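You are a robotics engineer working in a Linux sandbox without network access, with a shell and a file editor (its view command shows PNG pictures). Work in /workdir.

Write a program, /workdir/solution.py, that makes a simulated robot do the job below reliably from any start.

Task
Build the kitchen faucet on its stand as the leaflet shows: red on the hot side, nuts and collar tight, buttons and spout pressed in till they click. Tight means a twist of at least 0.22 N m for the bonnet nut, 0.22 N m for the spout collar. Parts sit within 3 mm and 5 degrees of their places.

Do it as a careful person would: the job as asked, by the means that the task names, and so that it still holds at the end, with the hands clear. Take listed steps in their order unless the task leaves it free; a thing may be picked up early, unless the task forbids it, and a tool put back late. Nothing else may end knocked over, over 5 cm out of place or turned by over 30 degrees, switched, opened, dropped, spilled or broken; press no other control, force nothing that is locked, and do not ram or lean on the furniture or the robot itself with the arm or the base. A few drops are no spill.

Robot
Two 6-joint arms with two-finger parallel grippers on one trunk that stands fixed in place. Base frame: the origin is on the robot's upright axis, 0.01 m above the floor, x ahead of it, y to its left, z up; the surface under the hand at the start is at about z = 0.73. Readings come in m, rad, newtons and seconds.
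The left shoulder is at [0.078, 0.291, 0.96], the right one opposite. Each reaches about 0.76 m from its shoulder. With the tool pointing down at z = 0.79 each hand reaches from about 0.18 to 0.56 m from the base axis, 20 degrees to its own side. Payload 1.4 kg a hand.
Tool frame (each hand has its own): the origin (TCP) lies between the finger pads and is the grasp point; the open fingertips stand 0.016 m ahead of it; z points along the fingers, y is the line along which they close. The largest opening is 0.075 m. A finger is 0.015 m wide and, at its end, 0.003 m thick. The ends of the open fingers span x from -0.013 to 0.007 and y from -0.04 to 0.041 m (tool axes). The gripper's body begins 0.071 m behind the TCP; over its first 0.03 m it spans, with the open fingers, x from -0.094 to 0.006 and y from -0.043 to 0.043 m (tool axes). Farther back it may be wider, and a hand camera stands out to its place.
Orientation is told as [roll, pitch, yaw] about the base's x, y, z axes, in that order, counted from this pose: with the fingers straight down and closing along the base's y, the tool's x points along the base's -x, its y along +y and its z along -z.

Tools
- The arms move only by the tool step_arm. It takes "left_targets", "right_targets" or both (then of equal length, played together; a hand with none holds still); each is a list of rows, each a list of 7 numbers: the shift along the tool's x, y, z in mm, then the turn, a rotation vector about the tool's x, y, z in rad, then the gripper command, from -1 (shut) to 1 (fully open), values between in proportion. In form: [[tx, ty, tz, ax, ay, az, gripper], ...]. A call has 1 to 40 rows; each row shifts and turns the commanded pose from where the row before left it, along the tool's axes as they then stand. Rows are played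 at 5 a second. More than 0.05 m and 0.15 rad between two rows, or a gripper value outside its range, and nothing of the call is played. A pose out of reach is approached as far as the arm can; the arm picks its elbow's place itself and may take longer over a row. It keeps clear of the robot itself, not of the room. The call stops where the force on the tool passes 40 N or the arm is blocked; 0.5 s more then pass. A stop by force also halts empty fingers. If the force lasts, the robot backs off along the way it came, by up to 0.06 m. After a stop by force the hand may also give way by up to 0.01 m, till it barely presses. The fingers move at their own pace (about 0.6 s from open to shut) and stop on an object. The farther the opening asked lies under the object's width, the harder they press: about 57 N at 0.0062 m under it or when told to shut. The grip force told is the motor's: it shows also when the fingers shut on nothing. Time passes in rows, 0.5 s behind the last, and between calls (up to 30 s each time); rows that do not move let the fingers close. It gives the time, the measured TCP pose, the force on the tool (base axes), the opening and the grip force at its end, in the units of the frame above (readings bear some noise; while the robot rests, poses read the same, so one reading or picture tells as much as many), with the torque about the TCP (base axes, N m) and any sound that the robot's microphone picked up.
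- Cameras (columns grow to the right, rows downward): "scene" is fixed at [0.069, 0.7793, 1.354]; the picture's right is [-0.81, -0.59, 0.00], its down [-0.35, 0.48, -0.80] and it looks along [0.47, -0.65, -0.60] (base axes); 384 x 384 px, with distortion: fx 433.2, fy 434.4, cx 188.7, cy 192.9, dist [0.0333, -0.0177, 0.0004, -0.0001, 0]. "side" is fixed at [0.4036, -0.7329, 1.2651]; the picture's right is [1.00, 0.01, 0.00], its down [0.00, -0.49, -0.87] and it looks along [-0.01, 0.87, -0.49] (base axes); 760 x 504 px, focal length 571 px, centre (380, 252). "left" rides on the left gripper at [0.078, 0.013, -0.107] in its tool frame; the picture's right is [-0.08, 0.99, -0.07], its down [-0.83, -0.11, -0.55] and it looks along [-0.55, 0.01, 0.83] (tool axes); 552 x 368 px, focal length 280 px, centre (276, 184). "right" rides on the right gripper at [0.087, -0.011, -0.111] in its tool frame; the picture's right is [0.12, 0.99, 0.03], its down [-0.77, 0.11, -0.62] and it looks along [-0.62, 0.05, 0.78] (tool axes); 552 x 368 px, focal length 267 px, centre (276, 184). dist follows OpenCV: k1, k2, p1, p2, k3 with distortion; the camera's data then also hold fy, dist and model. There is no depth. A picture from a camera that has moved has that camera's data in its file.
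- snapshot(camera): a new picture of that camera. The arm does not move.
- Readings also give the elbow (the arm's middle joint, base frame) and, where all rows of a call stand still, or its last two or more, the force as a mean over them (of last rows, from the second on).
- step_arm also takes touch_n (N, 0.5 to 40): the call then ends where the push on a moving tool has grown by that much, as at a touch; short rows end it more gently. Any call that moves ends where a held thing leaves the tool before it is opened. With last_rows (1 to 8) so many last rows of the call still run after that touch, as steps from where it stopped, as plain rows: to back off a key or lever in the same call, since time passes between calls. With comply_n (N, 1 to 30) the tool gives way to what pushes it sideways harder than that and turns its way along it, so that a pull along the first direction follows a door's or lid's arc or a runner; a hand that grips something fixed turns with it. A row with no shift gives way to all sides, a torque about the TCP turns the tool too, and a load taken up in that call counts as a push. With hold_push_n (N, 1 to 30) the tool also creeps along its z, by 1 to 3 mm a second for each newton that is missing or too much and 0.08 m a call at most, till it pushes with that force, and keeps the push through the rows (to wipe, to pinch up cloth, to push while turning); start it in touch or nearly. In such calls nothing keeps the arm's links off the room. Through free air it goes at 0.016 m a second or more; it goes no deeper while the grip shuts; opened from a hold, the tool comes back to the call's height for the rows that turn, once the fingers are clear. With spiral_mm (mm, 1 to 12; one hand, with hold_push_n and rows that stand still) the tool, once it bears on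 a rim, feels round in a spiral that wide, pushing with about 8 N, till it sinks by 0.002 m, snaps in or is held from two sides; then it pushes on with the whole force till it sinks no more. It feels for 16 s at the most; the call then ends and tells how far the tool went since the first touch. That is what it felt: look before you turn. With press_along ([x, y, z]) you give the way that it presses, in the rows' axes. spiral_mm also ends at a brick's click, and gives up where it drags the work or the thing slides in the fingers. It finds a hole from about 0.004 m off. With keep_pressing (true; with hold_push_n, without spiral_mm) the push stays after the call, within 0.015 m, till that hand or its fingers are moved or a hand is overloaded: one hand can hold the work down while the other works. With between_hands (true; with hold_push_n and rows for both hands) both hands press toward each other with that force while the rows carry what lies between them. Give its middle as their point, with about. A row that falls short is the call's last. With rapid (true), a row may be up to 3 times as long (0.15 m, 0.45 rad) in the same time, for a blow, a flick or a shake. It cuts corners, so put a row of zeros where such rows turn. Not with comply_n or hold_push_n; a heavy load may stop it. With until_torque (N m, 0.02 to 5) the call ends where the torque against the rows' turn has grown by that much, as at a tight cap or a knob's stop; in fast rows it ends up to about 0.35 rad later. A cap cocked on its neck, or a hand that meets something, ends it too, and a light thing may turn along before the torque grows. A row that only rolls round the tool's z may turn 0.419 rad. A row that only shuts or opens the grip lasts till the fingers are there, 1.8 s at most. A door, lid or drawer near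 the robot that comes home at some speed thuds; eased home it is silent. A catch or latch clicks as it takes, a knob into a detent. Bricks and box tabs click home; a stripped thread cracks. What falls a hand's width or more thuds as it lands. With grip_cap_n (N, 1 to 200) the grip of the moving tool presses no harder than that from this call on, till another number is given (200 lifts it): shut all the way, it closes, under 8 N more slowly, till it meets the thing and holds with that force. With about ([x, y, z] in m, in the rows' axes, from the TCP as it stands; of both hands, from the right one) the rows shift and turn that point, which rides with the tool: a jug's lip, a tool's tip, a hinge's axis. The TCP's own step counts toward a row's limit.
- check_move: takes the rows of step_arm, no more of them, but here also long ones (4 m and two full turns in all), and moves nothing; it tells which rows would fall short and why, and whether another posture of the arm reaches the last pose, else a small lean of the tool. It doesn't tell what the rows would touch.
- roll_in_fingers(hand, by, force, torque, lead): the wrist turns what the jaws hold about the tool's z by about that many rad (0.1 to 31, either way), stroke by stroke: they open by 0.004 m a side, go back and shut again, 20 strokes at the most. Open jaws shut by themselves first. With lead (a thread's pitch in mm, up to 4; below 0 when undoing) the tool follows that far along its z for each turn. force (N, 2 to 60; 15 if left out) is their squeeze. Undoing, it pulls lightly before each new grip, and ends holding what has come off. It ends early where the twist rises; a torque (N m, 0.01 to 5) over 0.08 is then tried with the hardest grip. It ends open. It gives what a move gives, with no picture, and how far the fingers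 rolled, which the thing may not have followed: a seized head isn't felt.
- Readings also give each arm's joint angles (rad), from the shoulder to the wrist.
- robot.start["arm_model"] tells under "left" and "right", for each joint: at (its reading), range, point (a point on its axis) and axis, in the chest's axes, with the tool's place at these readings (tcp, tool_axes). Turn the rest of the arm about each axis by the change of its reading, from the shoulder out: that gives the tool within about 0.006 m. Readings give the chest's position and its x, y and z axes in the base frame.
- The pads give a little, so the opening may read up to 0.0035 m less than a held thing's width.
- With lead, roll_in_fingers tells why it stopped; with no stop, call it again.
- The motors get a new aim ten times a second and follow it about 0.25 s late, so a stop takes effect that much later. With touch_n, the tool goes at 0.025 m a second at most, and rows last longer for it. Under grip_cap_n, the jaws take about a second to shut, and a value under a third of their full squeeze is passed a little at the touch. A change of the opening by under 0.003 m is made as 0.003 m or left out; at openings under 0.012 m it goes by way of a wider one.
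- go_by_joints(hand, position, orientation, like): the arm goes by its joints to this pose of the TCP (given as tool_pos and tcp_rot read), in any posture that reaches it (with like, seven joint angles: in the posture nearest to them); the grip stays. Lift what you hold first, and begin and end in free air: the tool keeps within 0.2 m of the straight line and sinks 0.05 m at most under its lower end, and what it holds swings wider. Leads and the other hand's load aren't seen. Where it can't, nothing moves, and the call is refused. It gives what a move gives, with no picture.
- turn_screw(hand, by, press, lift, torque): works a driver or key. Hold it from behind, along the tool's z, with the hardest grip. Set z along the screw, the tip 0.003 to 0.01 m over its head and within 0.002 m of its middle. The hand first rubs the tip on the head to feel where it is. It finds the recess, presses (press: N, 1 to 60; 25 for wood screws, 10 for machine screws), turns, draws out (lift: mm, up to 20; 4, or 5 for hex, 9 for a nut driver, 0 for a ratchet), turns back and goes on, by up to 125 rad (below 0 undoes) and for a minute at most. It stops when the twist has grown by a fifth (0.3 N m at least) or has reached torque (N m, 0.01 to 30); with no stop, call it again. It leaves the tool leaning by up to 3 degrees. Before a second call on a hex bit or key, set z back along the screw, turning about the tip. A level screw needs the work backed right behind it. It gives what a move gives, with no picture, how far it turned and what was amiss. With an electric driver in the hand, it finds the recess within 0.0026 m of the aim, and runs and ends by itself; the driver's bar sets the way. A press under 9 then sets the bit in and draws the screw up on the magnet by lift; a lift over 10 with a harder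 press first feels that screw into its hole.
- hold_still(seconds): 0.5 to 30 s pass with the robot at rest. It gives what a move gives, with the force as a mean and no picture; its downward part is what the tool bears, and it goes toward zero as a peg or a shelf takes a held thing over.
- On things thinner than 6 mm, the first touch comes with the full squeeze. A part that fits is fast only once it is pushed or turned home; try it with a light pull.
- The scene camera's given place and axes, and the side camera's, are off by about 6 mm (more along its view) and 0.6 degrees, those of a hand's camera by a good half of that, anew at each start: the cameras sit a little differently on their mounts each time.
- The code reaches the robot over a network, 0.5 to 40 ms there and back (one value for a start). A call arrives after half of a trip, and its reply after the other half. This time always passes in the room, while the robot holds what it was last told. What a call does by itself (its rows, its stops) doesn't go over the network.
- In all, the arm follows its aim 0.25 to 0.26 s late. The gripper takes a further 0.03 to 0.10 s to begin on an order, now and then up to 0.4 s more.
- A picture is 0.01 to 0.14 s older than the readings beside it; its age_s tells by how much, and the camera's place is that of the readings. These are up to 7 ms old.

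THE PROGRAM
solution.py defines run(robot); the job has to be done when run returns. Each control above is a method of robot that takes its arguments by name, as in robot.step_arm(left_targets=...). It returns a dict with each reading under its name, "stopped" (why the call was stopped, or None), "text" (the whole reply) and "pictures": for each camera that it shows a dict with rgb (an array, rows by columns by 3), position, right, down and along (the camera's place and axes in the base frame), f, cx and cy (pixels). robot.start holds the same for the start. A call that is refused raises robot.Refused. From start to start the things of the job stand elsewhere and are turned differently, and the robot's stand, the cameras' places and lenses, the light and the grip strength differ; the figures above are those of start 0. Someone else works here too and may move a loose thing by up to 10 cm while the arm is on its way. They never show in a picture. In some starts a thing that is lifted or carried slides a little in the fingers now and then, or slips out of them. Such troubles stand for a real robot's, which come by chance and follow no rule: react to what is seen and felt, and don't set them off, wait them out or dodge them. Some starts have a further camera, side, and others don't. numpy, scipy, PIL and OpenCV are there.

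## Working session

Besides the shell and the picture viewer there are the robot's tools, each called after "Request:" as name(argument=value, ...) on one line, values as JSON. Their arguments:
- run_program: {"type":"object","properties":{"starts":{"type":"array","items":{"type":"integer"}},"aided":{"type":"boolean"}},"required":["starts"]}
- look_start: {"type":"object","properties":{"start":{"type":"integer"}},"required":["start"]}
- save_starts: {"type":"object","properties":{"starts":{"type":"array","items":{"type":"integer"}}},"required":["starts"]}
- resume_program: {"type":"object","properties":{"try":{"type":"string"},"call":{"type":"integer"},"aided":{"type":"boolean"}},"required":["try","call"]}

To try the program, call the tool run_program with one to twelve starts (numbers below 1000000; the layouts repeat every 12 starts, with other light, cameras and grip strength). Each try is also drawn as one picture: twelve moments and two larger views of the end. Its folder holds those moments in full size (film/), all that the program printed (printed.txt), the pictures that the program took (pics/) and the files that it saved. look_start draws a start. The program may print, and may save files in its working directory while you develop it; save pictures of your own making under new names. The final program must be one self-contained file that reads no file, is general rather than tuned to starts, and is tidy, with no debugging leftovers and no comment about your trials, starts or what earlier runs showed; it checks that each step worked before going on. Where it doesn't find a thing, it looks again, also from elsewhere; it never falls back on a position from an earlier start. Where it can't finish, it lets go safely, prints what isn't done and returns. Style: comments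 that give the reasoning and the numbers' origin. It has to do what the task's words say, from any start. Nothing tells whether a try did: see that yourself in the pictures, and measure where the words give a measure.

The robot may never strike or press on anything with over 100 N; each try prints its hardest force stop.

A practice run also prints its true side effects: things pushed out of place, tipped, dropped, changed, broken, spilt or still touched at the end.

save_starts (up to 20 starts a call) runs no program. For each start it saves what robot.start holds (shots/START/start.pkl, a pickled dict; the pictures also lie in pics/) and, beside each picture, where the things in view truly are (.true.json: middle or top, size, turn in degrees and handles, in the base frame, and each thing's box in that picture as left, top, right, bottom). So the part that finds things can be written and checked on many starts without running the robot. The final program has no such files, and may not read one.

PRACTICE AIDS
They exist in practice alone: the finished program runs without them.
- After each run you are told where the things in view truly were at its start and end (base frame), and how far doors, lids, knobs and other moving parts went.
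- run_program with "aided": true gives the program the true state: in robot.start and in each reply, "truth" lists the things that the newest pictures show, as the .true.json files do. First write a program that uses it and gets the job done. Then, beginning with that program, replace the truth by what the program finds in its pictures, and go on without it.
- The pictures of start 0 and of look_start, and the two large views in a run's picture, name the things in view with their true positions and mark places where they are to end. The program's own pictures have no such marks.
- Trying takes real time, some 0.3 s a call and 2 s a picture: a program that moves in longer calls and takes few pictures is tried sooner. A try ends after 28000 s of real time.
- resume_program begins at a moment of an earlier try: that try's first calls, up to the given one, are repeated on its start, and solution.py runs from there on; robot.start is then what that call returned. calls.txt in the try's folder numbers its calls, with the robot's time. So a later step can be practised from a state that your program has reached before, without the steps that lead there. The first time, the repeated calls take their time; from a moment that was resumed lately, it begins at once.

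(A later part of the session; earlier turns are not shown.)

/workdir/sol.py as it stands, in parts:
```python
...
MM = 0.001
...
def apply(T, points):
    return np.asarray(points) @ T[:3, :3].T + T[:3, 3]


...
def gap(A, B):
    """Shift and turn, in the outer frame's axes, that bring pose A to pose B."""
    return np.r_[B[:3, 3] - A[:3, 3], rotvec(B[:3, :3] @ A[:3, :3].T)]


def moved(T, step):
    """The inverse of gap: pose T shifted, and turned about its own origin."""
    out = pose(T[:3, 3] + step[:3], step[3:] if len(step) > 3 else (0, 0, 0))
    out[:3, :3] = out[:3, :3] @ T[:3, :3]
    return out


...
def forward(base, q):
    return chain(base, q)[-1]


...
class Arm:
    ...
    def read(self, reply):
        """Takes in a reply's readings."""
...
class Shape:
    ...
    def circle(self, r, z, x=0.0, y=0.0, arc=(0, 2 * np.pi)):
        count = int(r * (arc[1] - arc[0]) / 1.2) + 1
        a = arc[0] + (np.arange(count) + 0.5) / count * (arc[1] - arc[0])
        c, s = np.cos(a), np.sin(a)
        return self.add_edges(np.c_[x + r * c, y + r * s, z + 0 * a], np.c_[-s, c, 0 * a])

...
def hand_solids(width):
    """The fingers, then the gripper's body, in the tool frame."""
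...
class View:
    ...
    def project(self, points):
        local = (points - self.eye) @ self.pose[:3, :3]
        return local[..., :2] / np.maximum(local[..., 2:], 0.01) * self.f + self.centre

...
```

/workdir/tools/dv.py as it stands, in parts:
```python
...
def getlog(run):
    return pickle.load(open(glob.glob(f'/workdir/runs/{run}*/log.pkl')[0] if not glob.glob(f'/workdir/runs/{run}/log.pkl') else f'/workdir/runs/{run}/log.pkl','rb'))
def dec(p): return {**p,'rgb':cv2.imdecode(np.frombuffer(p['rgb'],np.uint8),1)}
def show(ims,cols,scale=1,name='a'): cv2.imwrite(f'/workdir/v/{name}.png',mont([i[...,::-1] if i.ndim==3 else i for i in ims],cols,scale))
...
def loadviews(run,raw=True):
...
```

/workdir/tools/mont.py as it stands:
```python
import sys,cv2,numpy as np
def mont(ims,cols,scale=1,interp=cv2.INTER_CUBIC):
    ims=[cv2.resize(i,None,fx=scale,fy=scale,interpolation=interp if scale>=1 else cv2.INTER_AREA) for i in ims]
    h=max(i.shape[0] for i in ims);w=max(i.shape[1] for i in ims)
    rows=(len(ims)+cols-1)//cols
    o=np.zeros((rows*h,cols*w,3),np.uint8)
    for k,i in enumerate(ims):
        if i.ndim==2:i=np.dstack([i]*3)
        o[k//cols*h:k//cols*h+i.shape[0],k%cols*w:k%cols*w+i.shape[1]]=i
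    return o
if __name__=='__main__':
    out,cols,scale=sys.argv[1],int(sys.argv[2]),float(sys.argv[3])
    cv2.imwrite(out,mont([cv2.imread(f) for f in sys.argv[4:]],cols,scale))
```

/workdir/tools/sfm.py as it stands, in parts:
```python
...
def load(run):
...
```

```bash
cd /workdir && cat src/40_view.py src/50_fit.py; cat dev/rec.py dev/m1.py tools/dv.py tools/build.sh /tmp/g.py
```

```text
# ---------------------------------------------------------------------------------------------
# Pictures, and the calibration of the arms from them
# ---------------------------------------------------------------------------------------------

class View:
    """A hand camera's picture with the camera's pose (columns: right, down, along)."""

    def __init__(self, picture, arm):
        self.rgb = np.ascontiguousarray(picture["rgb"])
        self.f = picture["f"]
        self.centre = np.array([picture["cx"], picture["cy"]]) - 0.5  # in pixel indices
        if arm.mount is None:
            axes = np.column_stack([picture["right"], picture["down"], picture["along"]])
            arm.mount = inv(arm.told) @ pose(picture["position"], rotvec(axes))
        self.arm, self.q, self.width = arm, arm.q, arm.width
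        self.pose = arm.tool @ arm.mount

    @property
    def eye(self):
        return self.pose[:3, 3]

    @property
    def tool(self):
        return self.pose @ inv(self.arm.mount)

    def project(self, points):
        local = (points - self.eye) @ self.pose[:3, :3]
        return local[..., :2] / np.maximum(local[..., 2:], 0.01) * self.f + self.centre

    def rays(self, pixels):
        """Sight lines in the camera's own axes."""
        return unit(np.c_[(pixels - self.centre) / self.f, np.ones(len(pixels))])

    @cached_property
    def free(self):
        """1 where the picture is not covered by the hand itself."""
        free = np.ones(self.rgb.shape[:2], np.uint8)
        for points in hand_solids(self.width):
            outline = self.project(apply(self.tool, points)).round().astype(np.int32)
            cv2.fillConvexPoly(free, cv2.convexHull(outline), 0)
        return cv2.erode(free, np.ones((7, 7), np.uint8), borderValue=0)

    @cached_property
    def gradients(self):
        """Slopes of the log colours, to the right and downward: alike in light and shade."""
        image = cv2.GaussianBlur(np.log(self.rgb.astype(np.float32) + 60), (0, 0), 0.6)
        return [cv2.Scharr(image, -1, dx, 1 - dx, scale=1 / 32) for dx in (1, 0)]

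    def slopes(self, pixels):
        pixels = pixels.astype(np.float32)
        return np.concatenate([cv2.remap(g, pixels, None, cv2.INTER_CUBIC)
                               for g in self.gradients], axis=-1)


def matched_rays(views):
    """Sight lines to the same spot from two views: (view, ray, other view, ray) arrays."""
    sift = cv2.SIFT_create(1200, contrastThreshold=0.008)
    found = []
    for view in views:
        keys, marks = sift.detectAndCompute(cv2.cvtColor(view.rgb, cv2.COLOR_RGB2GRAY), view.free)
        if len(keys) < 20:
            found.append(None)
            continue
        rays = view.rays(np.array([k.pt for k in keys]) - 0.25)  # SIFT reports 1/4 px too much
        down = rays @ view.pose[:3, :3].T
        spots = view.eye + down * ((0.75 - view.eye[2]) / np.minimum(down[:, 2:], -0.15))
        found.append((rays, np.sqrt(marks / marks.sum(axis=1, keepdims=True)),
                      spots[:, :2].astype(np.float32)))
    pairs = []
    for i, j in combinations([k for k in range(len(views)) if found[k]], 2):
        (ray_a, mark_a, spot_a), (ray_b, mark_b, spot_b) = found[i], found[j]
        # Six degrees of error in both views part the two spots by less than 0.12 m.
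        near = cdist(spot_a, spot_b) < 0.12
        if near.any(axis=1).sum() < 30:
            continue
        unlike = np.where(near, 1 - mark_a @ mark_b.T, 0.3)
        best = unlike.argmin(axis=1)
        first, second = np.partition(unlike, 1, axis=1)[:, :2].T
        mutual = unlike.argmin(axis=0)[best] == np.arange(len(best))
        a = np.flatnonzero(mutual & (first < 0.6 * second) & (first < 0.1))
        if len(a) < 14:
            continue
        A, B = ray_a[a], ray_b[best[a]]
        agree = cv2.findHomography(A[:, :2] / A[:, 2:], B[:, :2] / B[:, 2:], cv2.RANSAC, 0.03)[1]
        if agree is not None and agree.sum() >= 12:
            keep = np.flatnonzero(agree)[:: 1 + int(agree.sum()) // 120]
            pairs.append((np.full(len(keep), i), A[keep], np.full(len(keep), j), B[keep]))
    if not pairs:
        raise Trouble("the pictures of the table have nothing in common")
    return [np.concatenate(column) for column in zip(*pairs)]


def calibrate(arms, views):
    """Finds the joints' offsets and the cameras' mounts; returns the table's height.

    Sight lines to one spot have to meet, and most of them do so in the table's level plane.
    Each view may also be off by the coarseness of the joint readings."""
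    first, ray_a, second, ray_b = matched_rays(views)
    each_arm = np.r_[0.01, 0.02, 0.02, 0.05, 0.05, 0.05, [0.003] * 3, [0.006] * 3]
    each_view = np.array([1.5, 0.8, 0.8, 1.2, 1.2, 1.5]) * 1e-3
    spread = np.r_[0.02, np.tile(each_arm, len(arms)), np.tile(each_view, len(views))]
    columns = [np.r_[1 + 12 * arms.index(v.arm) + np.arange(12),
                     1 + 12 * len(arms) + 6 * k + np.arange(6)] for k, v in enumerate(views)]
    x = np.zeros(len(spread))

    def camera(view, p):
        q = view.q + p[:6] + p[12:]
        tool = forward(view.arm.base, q)
        T = tool @ moved(view.arm.mount, p[6:12])
        J = jacobian(view.arm.base, q, T[:3, 3])
        return T, np.hstack([J, np.kron(np.eye(2), tool[:3, :3]), J])

    def misses(eye_a, a, eye_b, b, height):
        """In pixels: by how much two lines miss each other, and meet off the table."""
        across = unit(np.cross(eye_b - eye_a, a + b))
        spot = eye_a + a * ((height - eye_a[:, 2:]) / np.minimum(a[:, 2:], -0.1))
        return 280 * np.c_[((a - b) * across).sum(axis=1),
                           (unit(spot - eye_b) * np.cross(across, b)).sum(axis=1)]

    for allowed in np.r_[np.geomspace(25, 0.7, 14), [0.7] * 4]:
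        poses, chains = zip(*[camera(v, x[c]) for v, c in zip(views, columns)])
        poses = np.array(poses)
        lines = [poses[first, :3, 3], np.einsum("nij,nj->ni", poses[first, :3, :3], ray_a),
                 poses[second, :3, 3], np.einsum("nij,nj->ni", poses[second, :3, :3], ray_b),
                 0.735 + x[0]]
        miss = misses(*lines)
        slopes = [misses(*lines[:4], lines[4] + 1e-6)]
        for k in range(4):
            for e in np.eye(3) * 1e-6:
                change = np.cross(e, lines[k]) if k % 2 else e
                slopes.append(misses(*lines[:k], lines[k] + change, *lines[k + 1:]))
        weight = 1 / (1 + np.c_[miss[:, 0] ** 2, (miss ** 2).sum(axis=1)] / (2 * allowed) ** 2)
        weight /= 1.5 * allowed
        weight[:, 1] *= PLANE
        slopes = (np.stack(slopes, axis=-1) - miss[..., None]) * 1e6 * weight[..., None]
        at = np.c_[0 * first, 1 + 6 * first[:, None] + np.arange(6),
                   1 + 6 * second[:, None] + np.arange(6)].repeat(2, axis=0)
        J = sparse.csr_matrix((slopes.ravel(), at.ravel(), np.arange(len(at) + 1) * 13),
                              shape=(len(at), 1 + 6 * len(views)))
        link = np.zeros((J.shape[1], len(x)))
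        link[0, 0] = 1
        for k, c in enumerate(columns):
            link[1 + 6 * k:7 + 6 * k, c] = chains[k]
        x -= np.linalg.solve(link.T @ ((J.T @ J) @ link) + np.diag(spread ** -2),
                             link.T @ (J.T @ (miss * weight).ravel()) + x / spread ** 2)
    good = np.abs(miss[:, 0]) < 1
    global LINES; LINES=lines,good
    dbg('calib', len(good), good.sum(), (norm(miss) < 1).sum(), np.bincount(np.r_[first[good], second[good]]), (x[:25] * 1000).round(1), (x[25:].reshape(-1, 6).std(0) * 1000).round(1))
    for view, c in zip(views, columns):
        view.pose = camera(view, x[c])[0]
        view.q = view.q + x[c[:6]]
    for arm, p in zip(arms, x[1:].reshape(-1, 6)[:2 * len(arms)].reshape(-1, 12)):
        arm.offset, arm.mount = arm.offset + p[:6], moved(arm.mount, p[6:])
    return 0.735 + x[0]


# ---------------------------------------------------------------------------------------------
# Fitting a shape's edges to pictures
# ---------------------------------------------------------------------------------------------

class Thing:
    """A shape at a pose and size."""

    def __init__(self, kind, at, size, colour=None):
        self.kind, self.pose, self.size, self.colour = kind, at, size, colour
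        self.shape = SHAPES[kind]

    def __str__(self):
        return f"{self.colour} {self.kind}" if self.colour else self.kind

    @property
    def place(self):
        return self.pose[:3, 3]

    def at(self, T):
        return Thing(self.kind, T, self.size, self.colour)

    def local(self, points):
        return (points - self.place) @ self.pose[:3, :3] / self.size

    def point(self, x, y, z):
        return apply(self.pose, np.array([x, y, z]) * MM * self.size)

    def distance(self, points, far=0.03):
        """Clearance of each point from the thing, up to far."""
        points, least = self.local(points), np.full(points.shape[:-1], far / self.size)
        for solid in self.shape.solids:
            near = norm(points - solid.middle) < solid.radius + least
            least[near] = np.minimum(least[near], solid.distance(points[near]))
        return least * self.size

    def hides(self, points, eye, swell):
        points, eye = self.local(points), self.local(eye)
        hidden, lines = np.zeros(len(points), bool), unit(points - eye)
        for solid in self.shape.solids:
            to = solid.middle - eye
            near = ~hidden & (to @ to - (lines @ to) ** 2 < (solid.radius + 2 * abs(swell)) ** 2)
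            if near.any():
                hidden[near] = solid.hides(points[near], eye, swell)
        return hidden


class Sighting:
    """Those edges of a thing that a view can see, past the hand and the other things."""

    def __init__(self, thing, view, others=(), own_hand=True):
        self.thing, self.view = thing, view
        edges, eye = thing.shape.edges, thing.local(view.eye)
        self.index = np.arange(len(edges))[::max(1, int(norm(eye) / 0.17))]
        edges = edges[self.index]
        along, radius = edges[:, 3:6], edges[:, 6:]
        toward = eye - edges[:, :3]
        toward -= along * (toward * along).sum(axis=1, keepdims=True)
        share = np.minimum(np.abs(radius) / (norm(toward)[:, None] + 1e-9), 1)
        toward = unit(toward)
        points = edges[:, :3] + np.abs(radius) * share * toward \
            + radius * np.sqrt(1 - share ** 2) * np.cross(along, toward)
        world = apply(thing.pose, points * thing.size)
        column, row = view.project(world).round().astype(int).T
        rows, columns = view.free.shape
        seen = (share[:, 0] < 0.6) & (view.free[row.clip(0, rows - 1),
                                                column.clip(0, columns - 1)] > 0)
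        for other in (thing, *[o for o in others if o is not thing]):
            seen[seen] = ~other.hides(world[seen], view.eye, (-0.3 if other is thing else 0.8) * MM)
        self.points, self.along = points[seen], along[seen]
        self.index = self.index[seen]

    def __len__(self):
        return len(self.points)

    def outline(self):
        """The samples in the room and in the picture, with the edges' normals there."""
        world = apply(self.thing.pose, self.points * self.thing.size)
        pixels = self.view.project(world)
        ahead = self.view.project(world + self.along @ self.thing.pose[:3, :3].T * 1e-4)
        return world, pixels, unit(ahead - pixels) @ [[0, 1], [-1, 0]]

    def peaks(self, pixels, normals, reach):
        """For each sample, the offset (px) of the likeliest edge across it, and its merit."""
        steps = np.arange(-int(3 * reach) - 2, int(3 * reach) + 3) * 0.6
        slope = self.view.slopes(pixels[:, None] + normals[:, None] * steps[:, None])
        nx, ny = normals.T[..., None, None]
        across = norm(slope[..., :3] * nx + slope[..., 3:] * ny)
        before, here, after = across[:, :-2], across[:, 1:-1], across[:, 2:]
        offset = steps[1:-1] + 0.3 * (before - after) / np.minimum(before - 2 * here + after, -1e-9)
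        merit = here / (here + EDGE_CONTRAST) * (here / (norm(slope[:, 1:-1]) + 1e-9)) ** 6
        merit = np.where((here >= before) & (here > after),
                         merit / (1 + (offset / reach) ** 2), 0)
        best = np.arange(len(pixels)), merit.argmax(axis=1)
        return np.where(merit[best] > 0, offset[best], 0), merit[best]

    def merit(self, reach=1.0):
        """Near 0 on bare wood, 0.5 and more where the edges are there."""
        return self.peaks(*self.outline()[1:], reach)[1] if len(self) else np.zeros(0)

    def equations(self, reach):
        """Normal equations for the thing's shift, turn and growth."""
        if not len(self):
            return np.zeros((7, 7)), np.zeros(7)
        world, pixels, normals = self.outline()
        offset, merit = self.peaks(pixels, normals, reach)
        view, lever = self.view, world - self.thing.place
        depth = (world - view.eye) @ view.pose[:3, 2]
        pull = np.c_[normals * view.f, -(normals * (pixels - view.centre)).sum(axis=1)]
        pull = pull @ view.pose[:3, :3].T / depth[:, None]
        J = np.c_[pull, np.cross(lever, pull), (lever * pull).sum(axis=1)]
        weight = (merit / (0.7 * reach)) ** 2
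        return J.T @ (J * weight[:, None]), J.T @ (offset * weight)


EDGE_CONTRAST = 0.02  # slope of log brightness per pixel at which an edge counts half


def fit(thing, views, spread, others=(), reaches=(3, 2, 1.5, 1, 1, 0.8), expected=None):
    """Moves a thing onto its edges. spread: how far shift and turn may well be off."""
    expected = thing.pose if expected is None else expected
    prior = np.diag(np.array(spread, float) ** -2) if np.ndim(spread) == 1 else inv(spread)
    for k, reach in enumerate(reaches):
        if k % 3 == 0:
            sightings = [Sighting(thing, view, others) for view in views]
        H, g = prior.copy(), prior @ gap(thing.pose, expected)
        for sighting in sightings:
            dH, dg = sighting.equations(reach)
            H, g = H + dH[:6, :6], g + dg[:6]
        thing.pose = moved(thing.pose, np.linalg.solve(H, g))
    return np.concatenate([s.merit() for s in sightings] + [np.zeros(3)]).mean()



# ---- development only
import pickle, time, traceback
np.set_printoptions(precision=4,suppress=True,linewidth=170)
LOG=[];_T0=time.time();_F=[]
def dbg(*a):
    if not _F: _F.append(open('dbg.txt','w'))
    print(f'[{len(LOG)-1} {time.time()-_T0:.0f}s]',*a,file=_F[0],flush=True)
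class Rec:
    def __init__(s,r): s._r=r;s.start=r.start;s.Refused=r.Refused;s._add('start',{},r.start)
    def _add(s,n,kw,r):
        d=dict(r);d['pictures']={c:{**p,'rgb':cv2.imencode('.png',p['rgb'])[1].tobytes()} for c,p in r.get('pictures',{}).items()}
        LOG.append([n,kw,d,{}])
        ex=[l for l in r['text'].split('\n') if not l.startswith(('time','left_','right_','chest','left joints','right joints','taken'))]
        if ex or r['stopped']: dbg('   >>',n,r['stopped'],ex)
    def __getattr__(s,n):
        def f(**kw):
            r=getattr(s._r,n)(**kw);s._add(n,kw,r);return r
        return f
_look=Arm.look
def _look2(self,*a,**k):
    v=_look(self,*a,**k);LOG[-1][3].update(side=self.side,q=v.q.copy(),offset=self.offset.copy(),mount=self.mount.copy(),width=v.width,aim=self.aim.copy(),motors=self.motors.copy(),pose=v.pose.copy());v.call=len(LOG)-1;return v
Arm.look=_look2
def run(robot):
    try: main(Rec(robot))
    finally: pickle.dump(LOG,open('log.pkl','wb'))
def main(robot):
    T=robot.start['truth']
    L,R=Arm(robot,'left'),Arm(robot,'right')
    def park(A): A.follow([np.array([.9 if A.side=='left' else -.9,0,0,-.15,0,0])])
    def lookat(A,c,d,dyaw,tilt,ax=(-.3,0,.95),tag=None):
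        c=np.array(c);az=np.arctan2(*(c-A.base)[1::-1])
        for tl in np.arange(tilt,1.,.05):
            G=spin(2,az+dyaw)@spin(1,-tl)@FINGERS_DOWN
            G[:3,3]=c-G[:3,:3]@(np.array(ax)*d+[.08,0,-.11])
            q=inverse(A.base,G)
            if A.slack(q)>.06: break
        else: dbg('no',c);return
        if G[2,3]<.79: dbg('low',G[2,3]);return
        A.follow([q]);v=A.look();LOG[-1][3]['tag']=tag;dbg(tag,gap(A.tool,G)*1000)
    def up(A): A.follow([A.q+[0,-.2,0,0,0,0]])
    park(R);park(L)
    get=lambda n,k=0:[t for t in T if t['name']==n][k]['centre']
    for A,n,c in ((L,'hc',get('hot cartridge')),(L,'col',get('spout collar')),(L,'cb',get('cold button')),(L,'nut',[.386,.131,.739]),(L,'lever',[.342,.079,.738]),(R,'lever',[.37,-.053,.738]),(R,'bell',[.397,-.263,.747])):
        if A is R and n=='lever': park(L)
        lookat(A,c,.3,0,0,tag=n)
        for dy,tl,d in ((-1.2,0,.21),(-.5,.4,.22),(0,-.2,.21),(.5,.6,.24),(1.2,.2,.21)):
            lookat(A,c,d+(.03 if n=='cb' else 0),dy,tl,tag=n)
        up(A)
    for dy,tl,d in ((-.8,.5,.36),(0,.6,.32),(.7,.5,.34)):
        lookat(R,np.array(get('gooseneck spout'))+[0,0,0],d,dy,tl,tag='spout')
    up(R);park(R)
    # one hand seen by the other
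    for k,(yaw,w) in enumerate(((0,.075),(-1.3,.075),(1.0,.075),(0,.0),(-1.3,0))):
        G=pose([.36,.03,.87])@spin(2,yaw)@FINGERS_DOWN
        L.follow([inverse(L.base,G)]);L.set_grip(w)
        for dy,tl in ((-.4,.95),(.3,.95)):
            lookat(R,[.37,.03,.93],.32,dy,tl,tag='hand')
    park(R)
    # press on the table
    G=pose([.36,.26,.76])@spin(1,-.2)@FINGERS_DOWN
    L.follow([inverse(L.base,moved(G,[0,0,.1]))])
    L.follow(L.line(G));dbg('arrive',gap(L.tool,G)*1000)
    for k in range(5):
        L.settle(G,0,1);dbg('settle',gap(L.tool,G)*1000)
    L.follow(L.line(moved(G,[0,0,-.025]),.004))
    m=L.motors.copy()
    for F in (0,3,6,10,15,20,25,30,35,40,45,50):
        L.play(L.spaced([m-DROOP+jacobian(L.base,L.q).T@[0,0,-F,0,0,0]/STIFFNESS]*2))
        dbg(F,L.force,L.reply['left_ft_torque'],(L.aim-L.motors)*1000,L.tool[:3,3])
        if L.reply['stopped']:break
    L.read(robot.hold_still(seconds=1));dbg(L.force,L.told[:3,3])
    L.read(robot.step_arm(left_targets=[[0,0,-40,0,0,0,1]]*2));dbg(L.force,L.told[:3,3])
    for p in ([.36,.26,.86],[.36,.26,.86],[.38,.28,.86],[.38,.28,.9]):
        L.read(robot.go_by_joints(hand='left',position=p,orientation=[0,0,0]));dbg(p,L.reply['time'],L.told[:3,3],(inverse(L.base,pose(p)@FINGERS_DOWN)-L.motors)*1000)
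        L.read(robot.step_arm(left_targets=[[0,0,0,0,0,0,1]]*2));dbg(L.force,L.told[:3,3])
import sys,pickle,glob;sys.path[:0]=['/workdir','/workdir/tools']
from sol import *
import sol
from mont import mont
np.set_printoptions(precision=2,suppress=True,linewidth=170)
def getlog(run):
    return pickle.load(open(glob.glob(f'/workdir/runs/{run}*/log.pkl')[0] if not glob.glob(f'/workdir/runs/{run}/log.pkl') else f'/workdir/runs/{run}/log.pkl','rb'))
def dec(p): return {**p,'rgb':cv2.imdecode(np.frombuffer(p['rgb'],np.uint8),1)}
def show(ims,cols,scale=1,name='a'): cv2.imwrite(f'/workdir/v/{name}.png',mont([i[...,::-1] if i.ndim==3 else i for i in ims],cols,scale))
sol.dbg=print
class FakeRobot:
    def __init__(s,st): s.start=st
def loadviews(run,raw=True):
    "views with uncalibrated poses (raw) or as the program had them"
    L=getlog(run);rb=FakeRobot(L[0][2]);arms={h:Arm(rb,h) for h in('left','right')};V=[]
    for i,(n,kw,r,x) in enumerate(L):
        if 'time' in r:
            for a in arms.values(): a.read(r)
        if 'cp' in x:
            T=np.eye(4);T[:3,:3]=x['cR'];T[:3,3]=x['cp'];arms[x['h']].aim=inverse(arms[x['h']].base,T)
        if n=='snapshot' and kw['camera'] in arms:
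            a=arms[kw['camera']]
            if 'aim' in x: a.aim=x['aim']
            if not raw: a.offset=x['offset'];a.mount=x['mount']
            v=View(dec(r['pictures'][a.side]),a);v.call=i;v.x=x;v.truth=r.get('truth');V.append(v)
    return L,list(arms.values()),V
def overlay(v,things,half=None,out=300,others=(),centre=None):
    S=[Sighting(t,v,list(others)+list(things)) for t in things]
    P=[s.outline()[1] for s in S]
    c=centre if centre is not None else ((P[0].min(0)+P[0].max(0))/2 if len(P[0]) else v.project(things[0].place))
    if half is None: half=np.ptp(P[0],axis=0).max()/2+8 if len(P[0]) else 50
    k=out/(2*half);M=np.array([[k,0,out/2-k*c[0]],[0,k,out/2-k*c[1]]])
    im=cv2.warpAffine(v.rgb,M,(out,out),flags=cv2.INTER_CUBIC)
    for p,col in zip(P,[(0,255,0),(0,255,255),(255,0,255)]*20):
        for u in p@M[:,:2].T+M[:,2]: cv2.circle(im,tuple((u*16).round().astype(int)),10,col,-1,cv2.LINE_AA,4)
    return np.ascontiguousarray(im[::-1,::-1])
import warnings;warnings.filterwarnings('ignore',message='.*slice.*')
def ortho(T,z,xr,yr,k,W):
    x,y=np.meshgrid(np.arange(-xr,xr,1/k),np.arange(-yr,yr,1/k),indexing='ij');P=apply(T,np.stack([-x,-y,z+0*x],-1)*MM);a=[];
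    for v in W:
        p=v.project(P).astype(np.float32);im=cv2.remap(v.rgb,p,None,1).astype(np.float32);im[cv2.remap(v.free,p,None,0)==0]=np.nan;a.append(im)
    im=np.nan_to_num(np.nanmean(a,0)).astype(np.uint8);im[::10*k,::4]=255;im[::4,::10*k]=255;return im
def groups(pairs,reach=1.2,minn=15):
    "pairs: list of Sighting; per edge group the sideways(out)/up correction in mm"
    sh=pairs[0].thing.shape;gid=np.repeat(np.arange(len(sh.groups)),sh.groups);rows=[]
    for s in pairs:
        if not len(s):continue
        t,v=s.thing,s.view;w,p,n=s.outline();e=sh.edges[s.index]
        d=np.where(e[:,6:]!=0,unit(s.points-e[:,:3]),unit(np.cross(e[:,3:6],UP)))@t.pose[:3,:3].T
        rows.append((s,p,n,gid[s.index],np.c_[((v.project(w+d*MM)-p)*n).sum(1),((v.project(w+t.pose[:3,2]*MM)-p)*n).sum(1)]))
    X=np.zeros((len(sh.groups),2));G=np.concatenate([r[3] for r in rows]);J=np.vstack([r[4] for r in rows])
    for it in range(6):
        o,m=map(np.concatenate,zip(*[s.peaks(p+n*(j*X[g]).sum(1)[:,None],n,reach if it<3 else .9) for s,p,n,g,j in rows]))
        for g in set(G):
            k=G==g;A=J[k]*m[k,None];X[g]+=np.linalg.solve(A.T@A+np.eye(2)*.3,A.T@(o[k]*m[k]))
    for g in sorted(set(G)):
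        e=sh.edges[gid==g];c=e[:,:3].mean(0)/MM;k=G==g
        if k.sum()>=minn: print(f"  {t.kind} g{g} c=({c[0]:.1f},{c[1]:.1f},{c[2]:.1f})",f"sil {e[0,6]/MM:.1f}" if e[0,6] else ('line' if abs(e[0,3:6]@e[len(e)//3,3:6])>.999 else f"r={norm(e[:,:3]/MM-c).mean():.1f}"),f"n={k.sum()} m={m[k].mean():.2f} out {X[g,0]:+.1f} up {X[g,1]:+.1f}")
cd /workdir; cat src/*.py > sol.py
if [ -n "$1" ]; then cat sol.py dev/rec.py "$@" > solution.py; else cp sol.py solution.py; fi
python3 -m py_compile solution.py
from dv import *
V,th=pickle.load(open('/tmp/ref.pkl','rb'));V=[v for v in V if 'e' not in v.x]
th[-1].pose=pickle.load(open('/tmp/T.pkl','rb'))
a=np.radians(97);sp=pose([.637-.0535*np.cos(a),-.205-.0535*np.sin(a),.7315],[0,0,a+np.pi])
th=[t.at(t.pose) for t in th]+[Thing('spout',sp,1.),Thing('block',sp,1.)]
S={};ims=[];seen=set()
for t in th:
    W=sorted([v for v in V if len(Sighting(t,v))>10],key=lambda v:norm(v.eye-t.place))[:16 if t.kind in('stand','plate') else 6]
    m=fit(t,W,[.003]*3+[.02 if t.kind=='spout' else .001]*2+[.1],th,reaches=(6,5,4,3,2,2,1,1,1) if t.kind in('stand','spout','block') else (3,2,2,1,1,1))
    for v in W:
        u=t.at(t.pose);fit(u,[v],[.0004]*3+[1e-3]*3,[o for o in th if o is not t],reaches=(1.5,1,1));S.setdefault(t.kind,[]).append(Sighting(u,v,[o for o in th if o is not t]))
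    if t.kind not in seen and t.kind in sys.argv[2].split(','): ims+=[overlay(s.view,[s.thing],out=330) for s in S[t.kind][:4]]
    seen.add(t.kind)
for k in sys.argv[1].split(','): groups(S[k])
show(ims,4)
```

View /workdir/start0/pics/000_side.png

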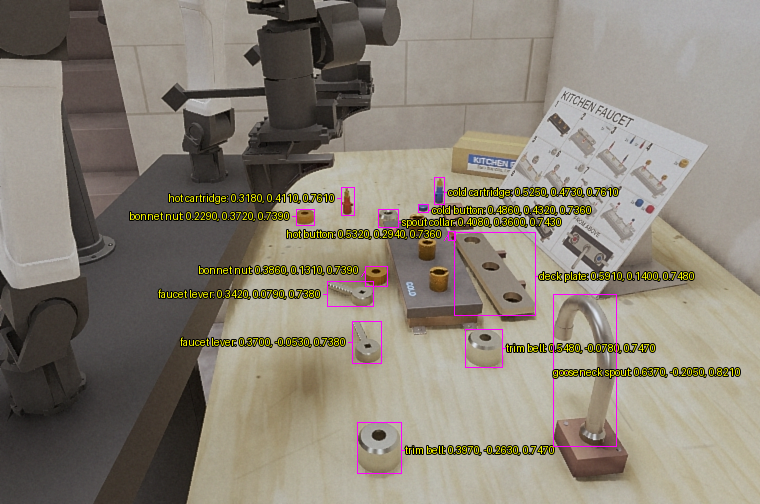

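```bash
cd /workdir && cat > /tmp/a.py <<'E'
from dv import *
L=getlog('007_start0')
for t in L[0][2]['truth']: print(t)
print(L[0][2].keys())
print(L[-1][2]['text'])
ims=[dec(r['pictures']['right'])['rgb'] for n,kw,r,x in L if x.get('tag')=='hand']
show([i[::-1,::-1] for i in ims[:10]],3,0.9)
E
./py /tmp/a.py; ls runs/007_start0 runs/007_start0/film
```

```text
{'name': 'deck plate', 'centre': [0.591, 0.14, 0.748], 'size': [0.261, 0.058, 0.012], 'yaw': -79.0, 'tilt': 0, 'foot_top_z': [0.742, 0.754]}
{'name': 'hot cartridge', 'centre': [0.318, 0.411, 0.761], 'size': [0.02, 0.029, 0.061], 'yaw': 73.0, 'tilt': 0, 'foot_top_z': [0.73, 0.791]}
{'name': 'trim bell', 'centre': [0.548, -0.078, 0.747], 'size': [0.051, 0.051, 0.033], 'yaw': -118.0, 'tilt': 0, 'foot_top_z': [0.73, 0.763]}
{'name': 'faucet lever', 'centre': [0.342, 0.079, 0.738], 'size': [0.089, 0.038, 0.016], 'yaw': 149.0, 'tilt': 0, 'foot_top_z': [0.73, 0.746]}
{'name': 'cold cartridge', 'centre': [0.525, 0.473, 0.761], 'size': [0.02, 0.029, 0.061], 'yaw': -48.0, 'tilt': 0, 'foot_top_z': [0.73, 0.791]}
{'name': 'trim bell', 'centre': [0.397, -0.263, 0.747], 'size': [0.051, 0.051, 0.033], 'yaw': 13.0, 'tilt': 0, 'foot_top_z': [0.73, 0.763]}
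{'name': 'faucet lever', 'centre': [0.37, -0.053, 0.738], 'size': [0.089, 0.038, 0.016], 'yaw': 108.0, 'tilt': 0, 'foot_top_z': [0.73, 0.746]}
{'name': 'bonnet nut', 'centre': [0.229, 0.372, 0.739], 'size': [0.038, 0.038, 0.018], 'yaw': -168.0, 'tilt': 0, 'foot_top_z': [0.73, 0.748]}
{'name': 'hot button', 'centre': [0.532, 0.294, 0.736], 'size': [0.022, 0.022, 0.011], 'yaw': -15.0, 'tilt': 0, 'foot_top_z': [0.73, 0.741]}
{'name': 'bonnet nut', 'centre': [0.386, 0.131, 0.739], 'size': [0.038, 0.038, 0.018], 'yaw': -21.0, 'tilt': 0, 'foot_top_z': [0.73, 0.748]}
{'name': 'cold button', 'centre': [0.486, 0.432, 0.736], 'size': [0.022, 0.022, 0.011], 'yaw': -110.0, 'tilt': 0, 'foot_top_z': [0.73, 0.741]}
{'name': 'spout collar', 'centre': [0.408, 0.36, 0.743], 'size': [0.042, 0.042, 0.026], 'yaw': -81.0, 'tilt': 0, 'foot_top_z': [0.73, 0.756]}
{'name': 'gooseneck spout', 'centre': [0.637, -0.205, 0.821], 'size': [0.028, 0.135, 0.178], 'yaw': -173.0, 'tilt': 1, 'foot_top_z': [0.731, 0.911]}
dict_keys(['stopped', 'text', 'time', 'left_tool_pos', 'left_tcp_rot', 'left_wrist_force', 'left_ft_torque', 'left_width', 'left_finger_force', 'left_joint angles', 'left_elbow', 'right_tool_pos', 'right_tcp_rot', 'right_wrist_force', 'right_ft_torque', 'right_width', 'right_finger_force', 'right_joint angles', 'right_elbow', 'chest position', 'chest axes', 'truth', 'pictures', 'arm_model'])
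time: 217.3
left_tool_pos: [0.3759, 0.2803, 0.8892]
left_tcp_rot: [0.01, 0.028, 0.005]
left_wrist_force: [0.0, -0.2, -2.0]
left_mean force: [0.12, -0.11, -2.1]
left_ft_torque: [0.0, -0.05, -0.01]
left_width: 0.075
left_finger_force: 0.2
left_joint angles: [0.058, 0.414, 0.0, 1.693, 1.063, 1.58, 0.063]
left_elbow: [0.186, 0.2931, 1.2019]
right_tool_pos: [0.2226, -0.5024, 1.0399]
right_tcp_rot: [0.009, -0.157, -0.893]
right_wrist_force: [-1.3, 0.1, 0.8]
right_mean force: [0.07, 0.09, 0.21]
right_ft_torque: [0.02, -0.02, 0.03]
right_width: 0.075
right_finger_force: 0.1
right_joint angles: [-0.899, 0.002, 0.0, 1.567, 1.415, 1.56, -0.005]
right_elbow: [0.073, -0.3161, 1.224]
left joints allow a turn about the tool's z of: [2.094, -2.094]
chest position: [0.0001, -0.0001, 0.96]
chest axes: [[1.0, 0.0, 0.0], [0.0, 1.0, 0.0], [0.0, 0.0, 1.0]]
stops so far: 1, the hardest at 42 N
runs/007_start0:
calls.txt
dbg.txt
film
film.png
log.pkl
pics
printed.txt
sfm.pkl
solution.py

runs/007_start0/film:
00_0s.png
01_19s.png
02_33s.png
03_53s.png
04_66s.png
05_86s.png
06_100s.png
07_119s.png
08_136s.png
09_162s.png
10_185s.png
11_217s.png
```

View /workdir/v/a.png

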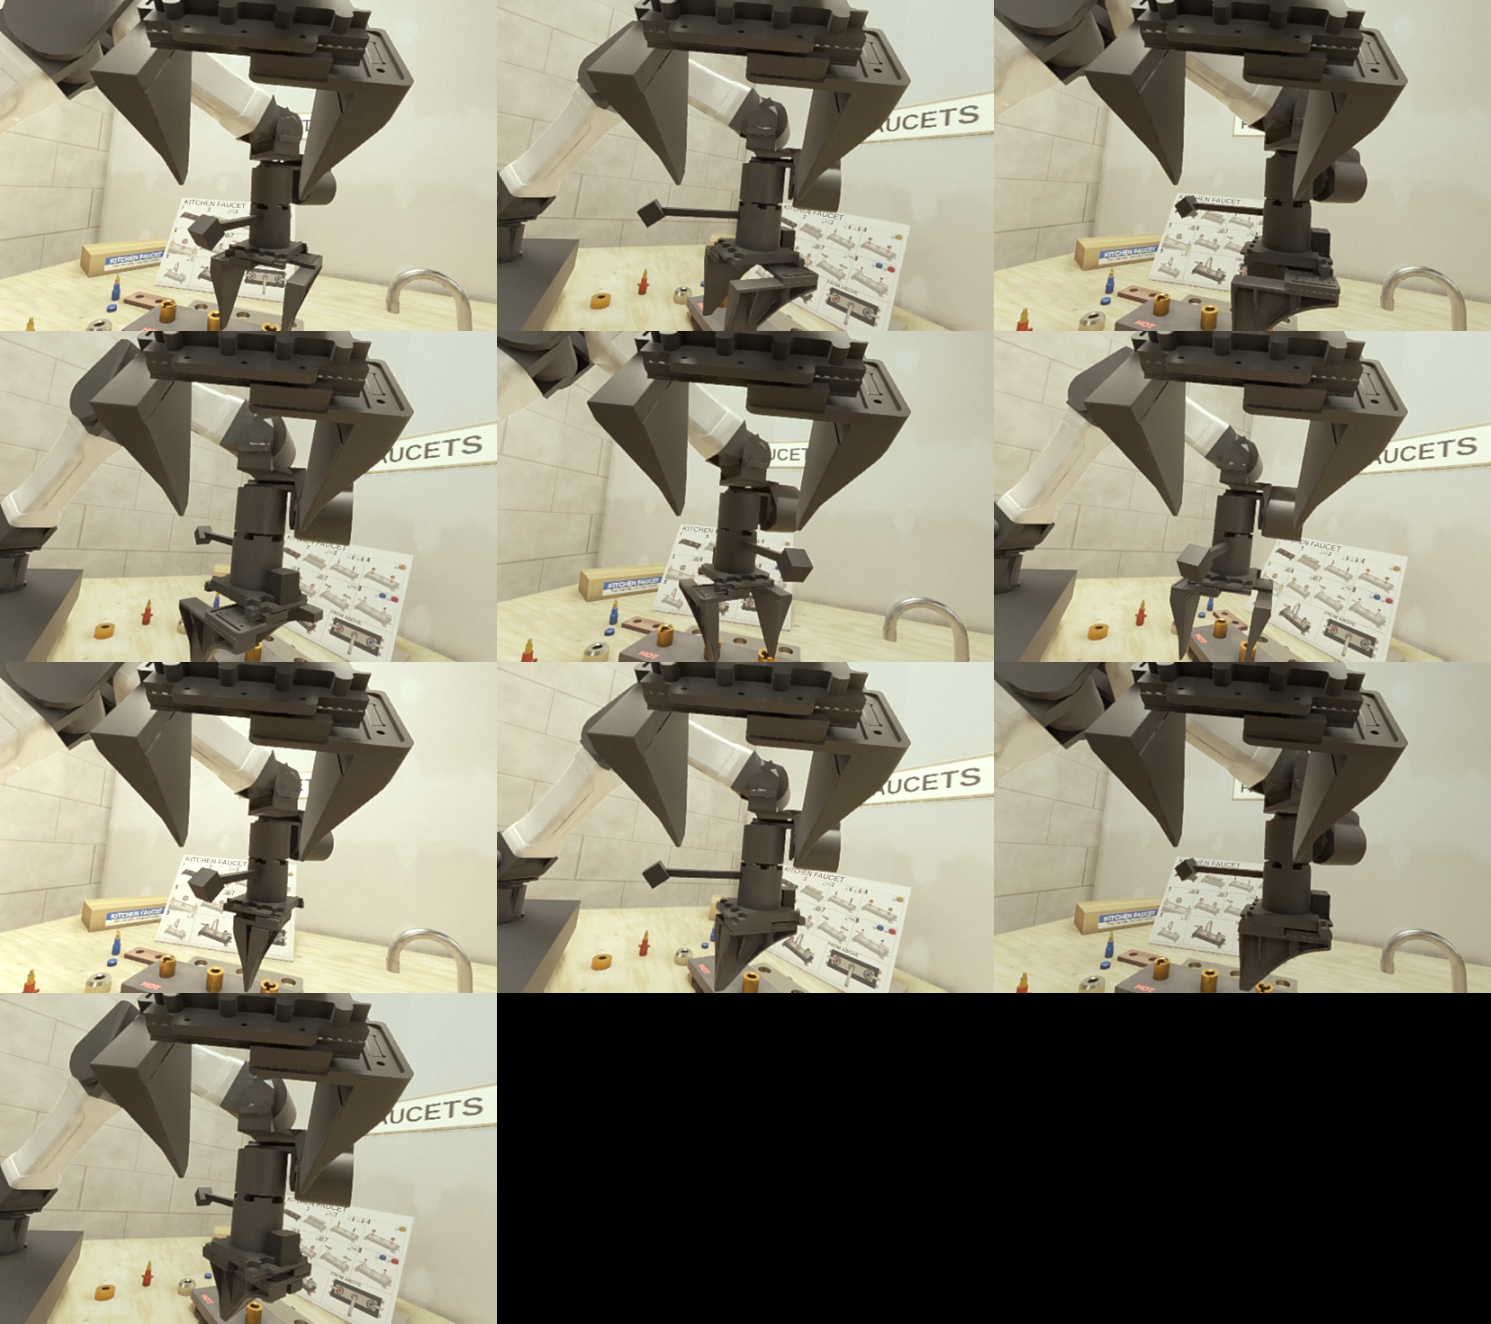

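```bash
cd /workdir && cat tools/sfm.py | tail -15; cat > /tmp/a.py <<'E'
from dv import *
L,arms,V=loadviews('007_start0')
R,th=pickle.load(open('/tmp/ref.pkl','rb'))
R=[v for v in R if 'e' not in v.x]
print(len(R),[v.x.get('tag') for v in R][-12:])
S=pickle.load(open('runs/007_start0/sfm.pkl','rb'));print(type(S),len(S))
E
./py /tmp/a.py
```

```text
        e=np.linalg.norm(r,axis=1);sc=max(.5,20*.7**it);w=1/np.sqrt(1+(e/sc)**2)
        A=np.zeros((len(u),2,3));A[:,0,0]=A[:,1,1]=1;A[:,:,2]=-u;A*=280/Y[:,2,None,None];A=A@np.swapaxes(R[ci],1,2)
        Ji=np.concatenate([u[:,:,None],np.tile(np.eye(2),(len(u),1,1)),(u*r2)[:,:,None]],2)*280*(it>12)
        J=np.concatenate([-A,A@skew(X[pi]-C[ci]),A,Ji],2)*w[:,None,None]
        col=np.c_[ci[:,None]*6+np.arange(6),N*6+8+pi[:,None]*3+np.arange(3),N*6+hi[:,None]*4+np.arange(4)]
        J=sp.csr_matrix((J.ravel(),(np.repeat(np.arange(2*len(u)),13),np.repeat(col[:,None],2,1).ravel())),shape=(2*len(u),N*6+8+3*len(X)))
        pr=np.r_[np.tile([1e2]*3+[1]*3,N),np.ones(8),np.full(3*len(X),10.)]
        g=J.T@(r*w[:,None]).ravel();g[:N*6]+=pr[:N*6]*np.c_[C-C0,Rot.from_matrix(R@np.swapaxes(Ri,1,2)).as_rotvec()].ravel()
        H=(J.T@J+sp.diags(pr)).tocsc();m=N*6+8
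        B=H[m:,m:].tobsr((3,3));B.data=np.linalg.inv(B.data);W=H[:m,m:];WB=W@B
        d=-np.linalg.solve((H[:m,:m]-WB@W.T).toarray(),g[:m]-WB@g[m:]);X-=(B@(g[m:]+W.T@d)).reshape(-1,3)
        intr+=d[N*6:].reshape(2,4);d=d[:N*6].reshape(-1,6);C+=d[:,:3];R=Rot.from_rotvec(d[:,3:]).as_matrix()@R
    print(len(X),len(e),np.median(e),intr,np.percentile(np.bincount(ci[e<1],minlength=N),[0,10,50]))
    for k,v in enumerate(V): v['Ct']=C[k];v['Rt']=R[k];v['n']=((ci==k)&(e<1)).sum();del v['d']
    pickle.dump((V,X),open(f'/workdir/runs/{sys.argv[1]}/sfm.pkl','wb'))
111 [None, None, None, None, None, None, None, None, None, None, None, None]
<class 'tuple'> 2
```

```bash
cd /workdir && cat > /tmp/a.py <<'E'
from dv import *
L,arms,V=loadviews('007_start0')
R,th=pickle.load(open('/tmp/ref.pkl','rb'))
R=[v for v in R if 'e' not in v.x]
from scipy.optimize import least_squares
# calibrate both arms on sfm poses
for a in arms:
    W=[v for v in R if v.arm.side==a.side]
    f=lambda p:np.concatenate([gap(forward(a.base,v.q+p[:6])@moved(a.mount,p[6:]),v.pose)*[1,1,1,.2,.2,.2] for v in W]+[p[6:]*.1])*1000
    r=least_squares(f,np.zeros(12),loss='cauchy');print(a.side,len(W),r.x*1000,np.median(abs(r.fun)))
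    a.offset=r.x[:6];a.mount=moved(a.mount,r.x[6:])
pickle.dump([(a.offset,a.mount) for a in arms],open('/tmp/cal0.pkl','wb'))
def draw(im,v,T,w,k):
    for pts in hand_solids(w):
        o=(v.project(apply(T,pts))+.5)*k-.5
        cv2.polylines(im,[cv2.convexHull(o.round().astype(np.int32))],True,(0,255,0),1)
ims=[]
for v in V:
    v.pose=forward(v.arm.base,v.q+v.arm.offset)@v.arm.mount
H=[v for v in V if v.x.get('tag')=='hand']
for i in (0,1,2,5,6,7,8,9):
    v=H[i];a=arms[0];a.read(L[v.call-1][2]);a.aim=a.motors
    im=cv2.resize(v.rgb,None,fx=2,fy=2,interpolation=cv2.INTER_CUBIC);im=(255*(im/255)**.6).astype(np.uint8)
    draw(im,v,a.tool,a.width,2);c=(v.project(apply(a.tool,[0,0,-.08]))*2).astype(int)
    ims.append(np.pad(im,((200,200),(200,200),(0,0)))[c[1]+20:c[1]+380,c[0]+20:c[0]+380][::-1,::-1])
show(ims,4)
ims=[]
for v in (H[0],V[0]):
    im=(255*(v.rgb/255)**.6).astype(np.uint8);draw(im,v,v.tool,v.width,1);ims.append(im[::-1,::-1])
show(ims,2,1.3,'b')
E
./py /tmp/a.py
```

```text
left 66 [-17.26 -24.12  26.64 -32.48  30.05  -7.88   2.17   0.48  -0.08  -2.12  -1.28  -0.03] 0.604249098210172
right 45 [ 18.15 -22.08  24.36 -36.92 -34.54 -45.53   5.27   1.09  -4.53   5.21 -14.38  -0.2 ] 0.7349273153972903
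```

View /workdir/v/a.png

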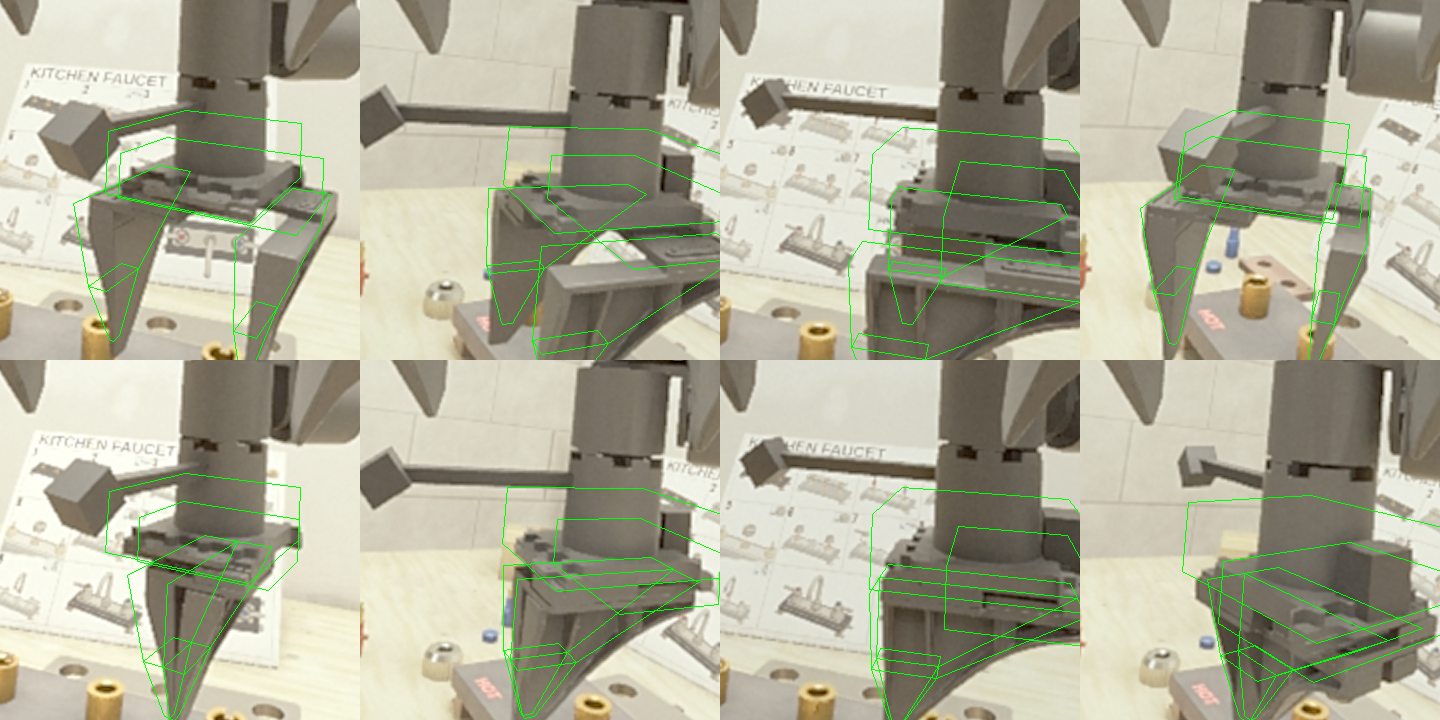

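View /workdir/v/b.png

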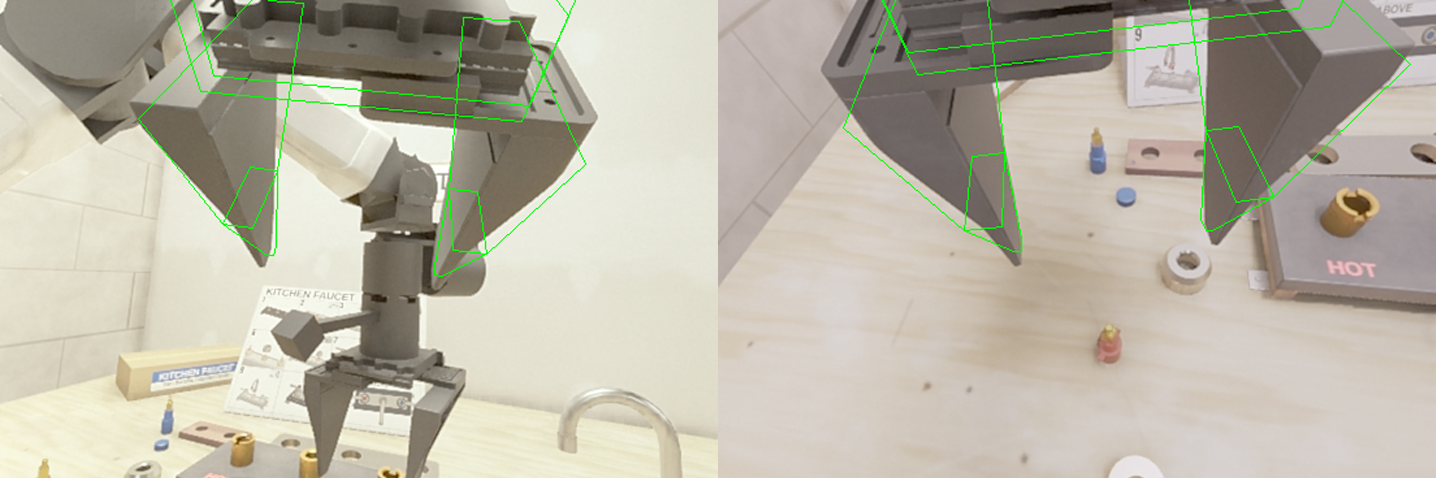

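```bash
cd /workdir && cat > /tmp/a.py <<'E'
from dv import *
R,th=pickle.load(open('/tmp/ref.pkl','rb'))
W=[v for v in R if v.arm.side=='left' and v.width>.07]
m=np.mean([v.rgb for v in W],0);m=(255*(m/m.max())**.7).astype(np.uint8)
v=W[0];cal=pickle.load(open('/tmp/cal0.pkl','rb'));v.pose=cal[0][1]
im=cv2.resize(m,None,fx=3,fy=3,interpolation=cv2.INTER_CUBIC)
for s in(-1,1):
  for x in range(-20,11,10):
    for z in (16,0,-20,-40):
        p=(v.project(np.array([x,s*37.5,z])*MM)+.5)*3-.5;cv2.circle(im,tuple(p.round().astype(int)),2,(255,0,0) if x==0 else (0,255,0),-1)
show([im[450:,:]],1)
E
./py /tmp/a.py
```

```text
(no output)
```

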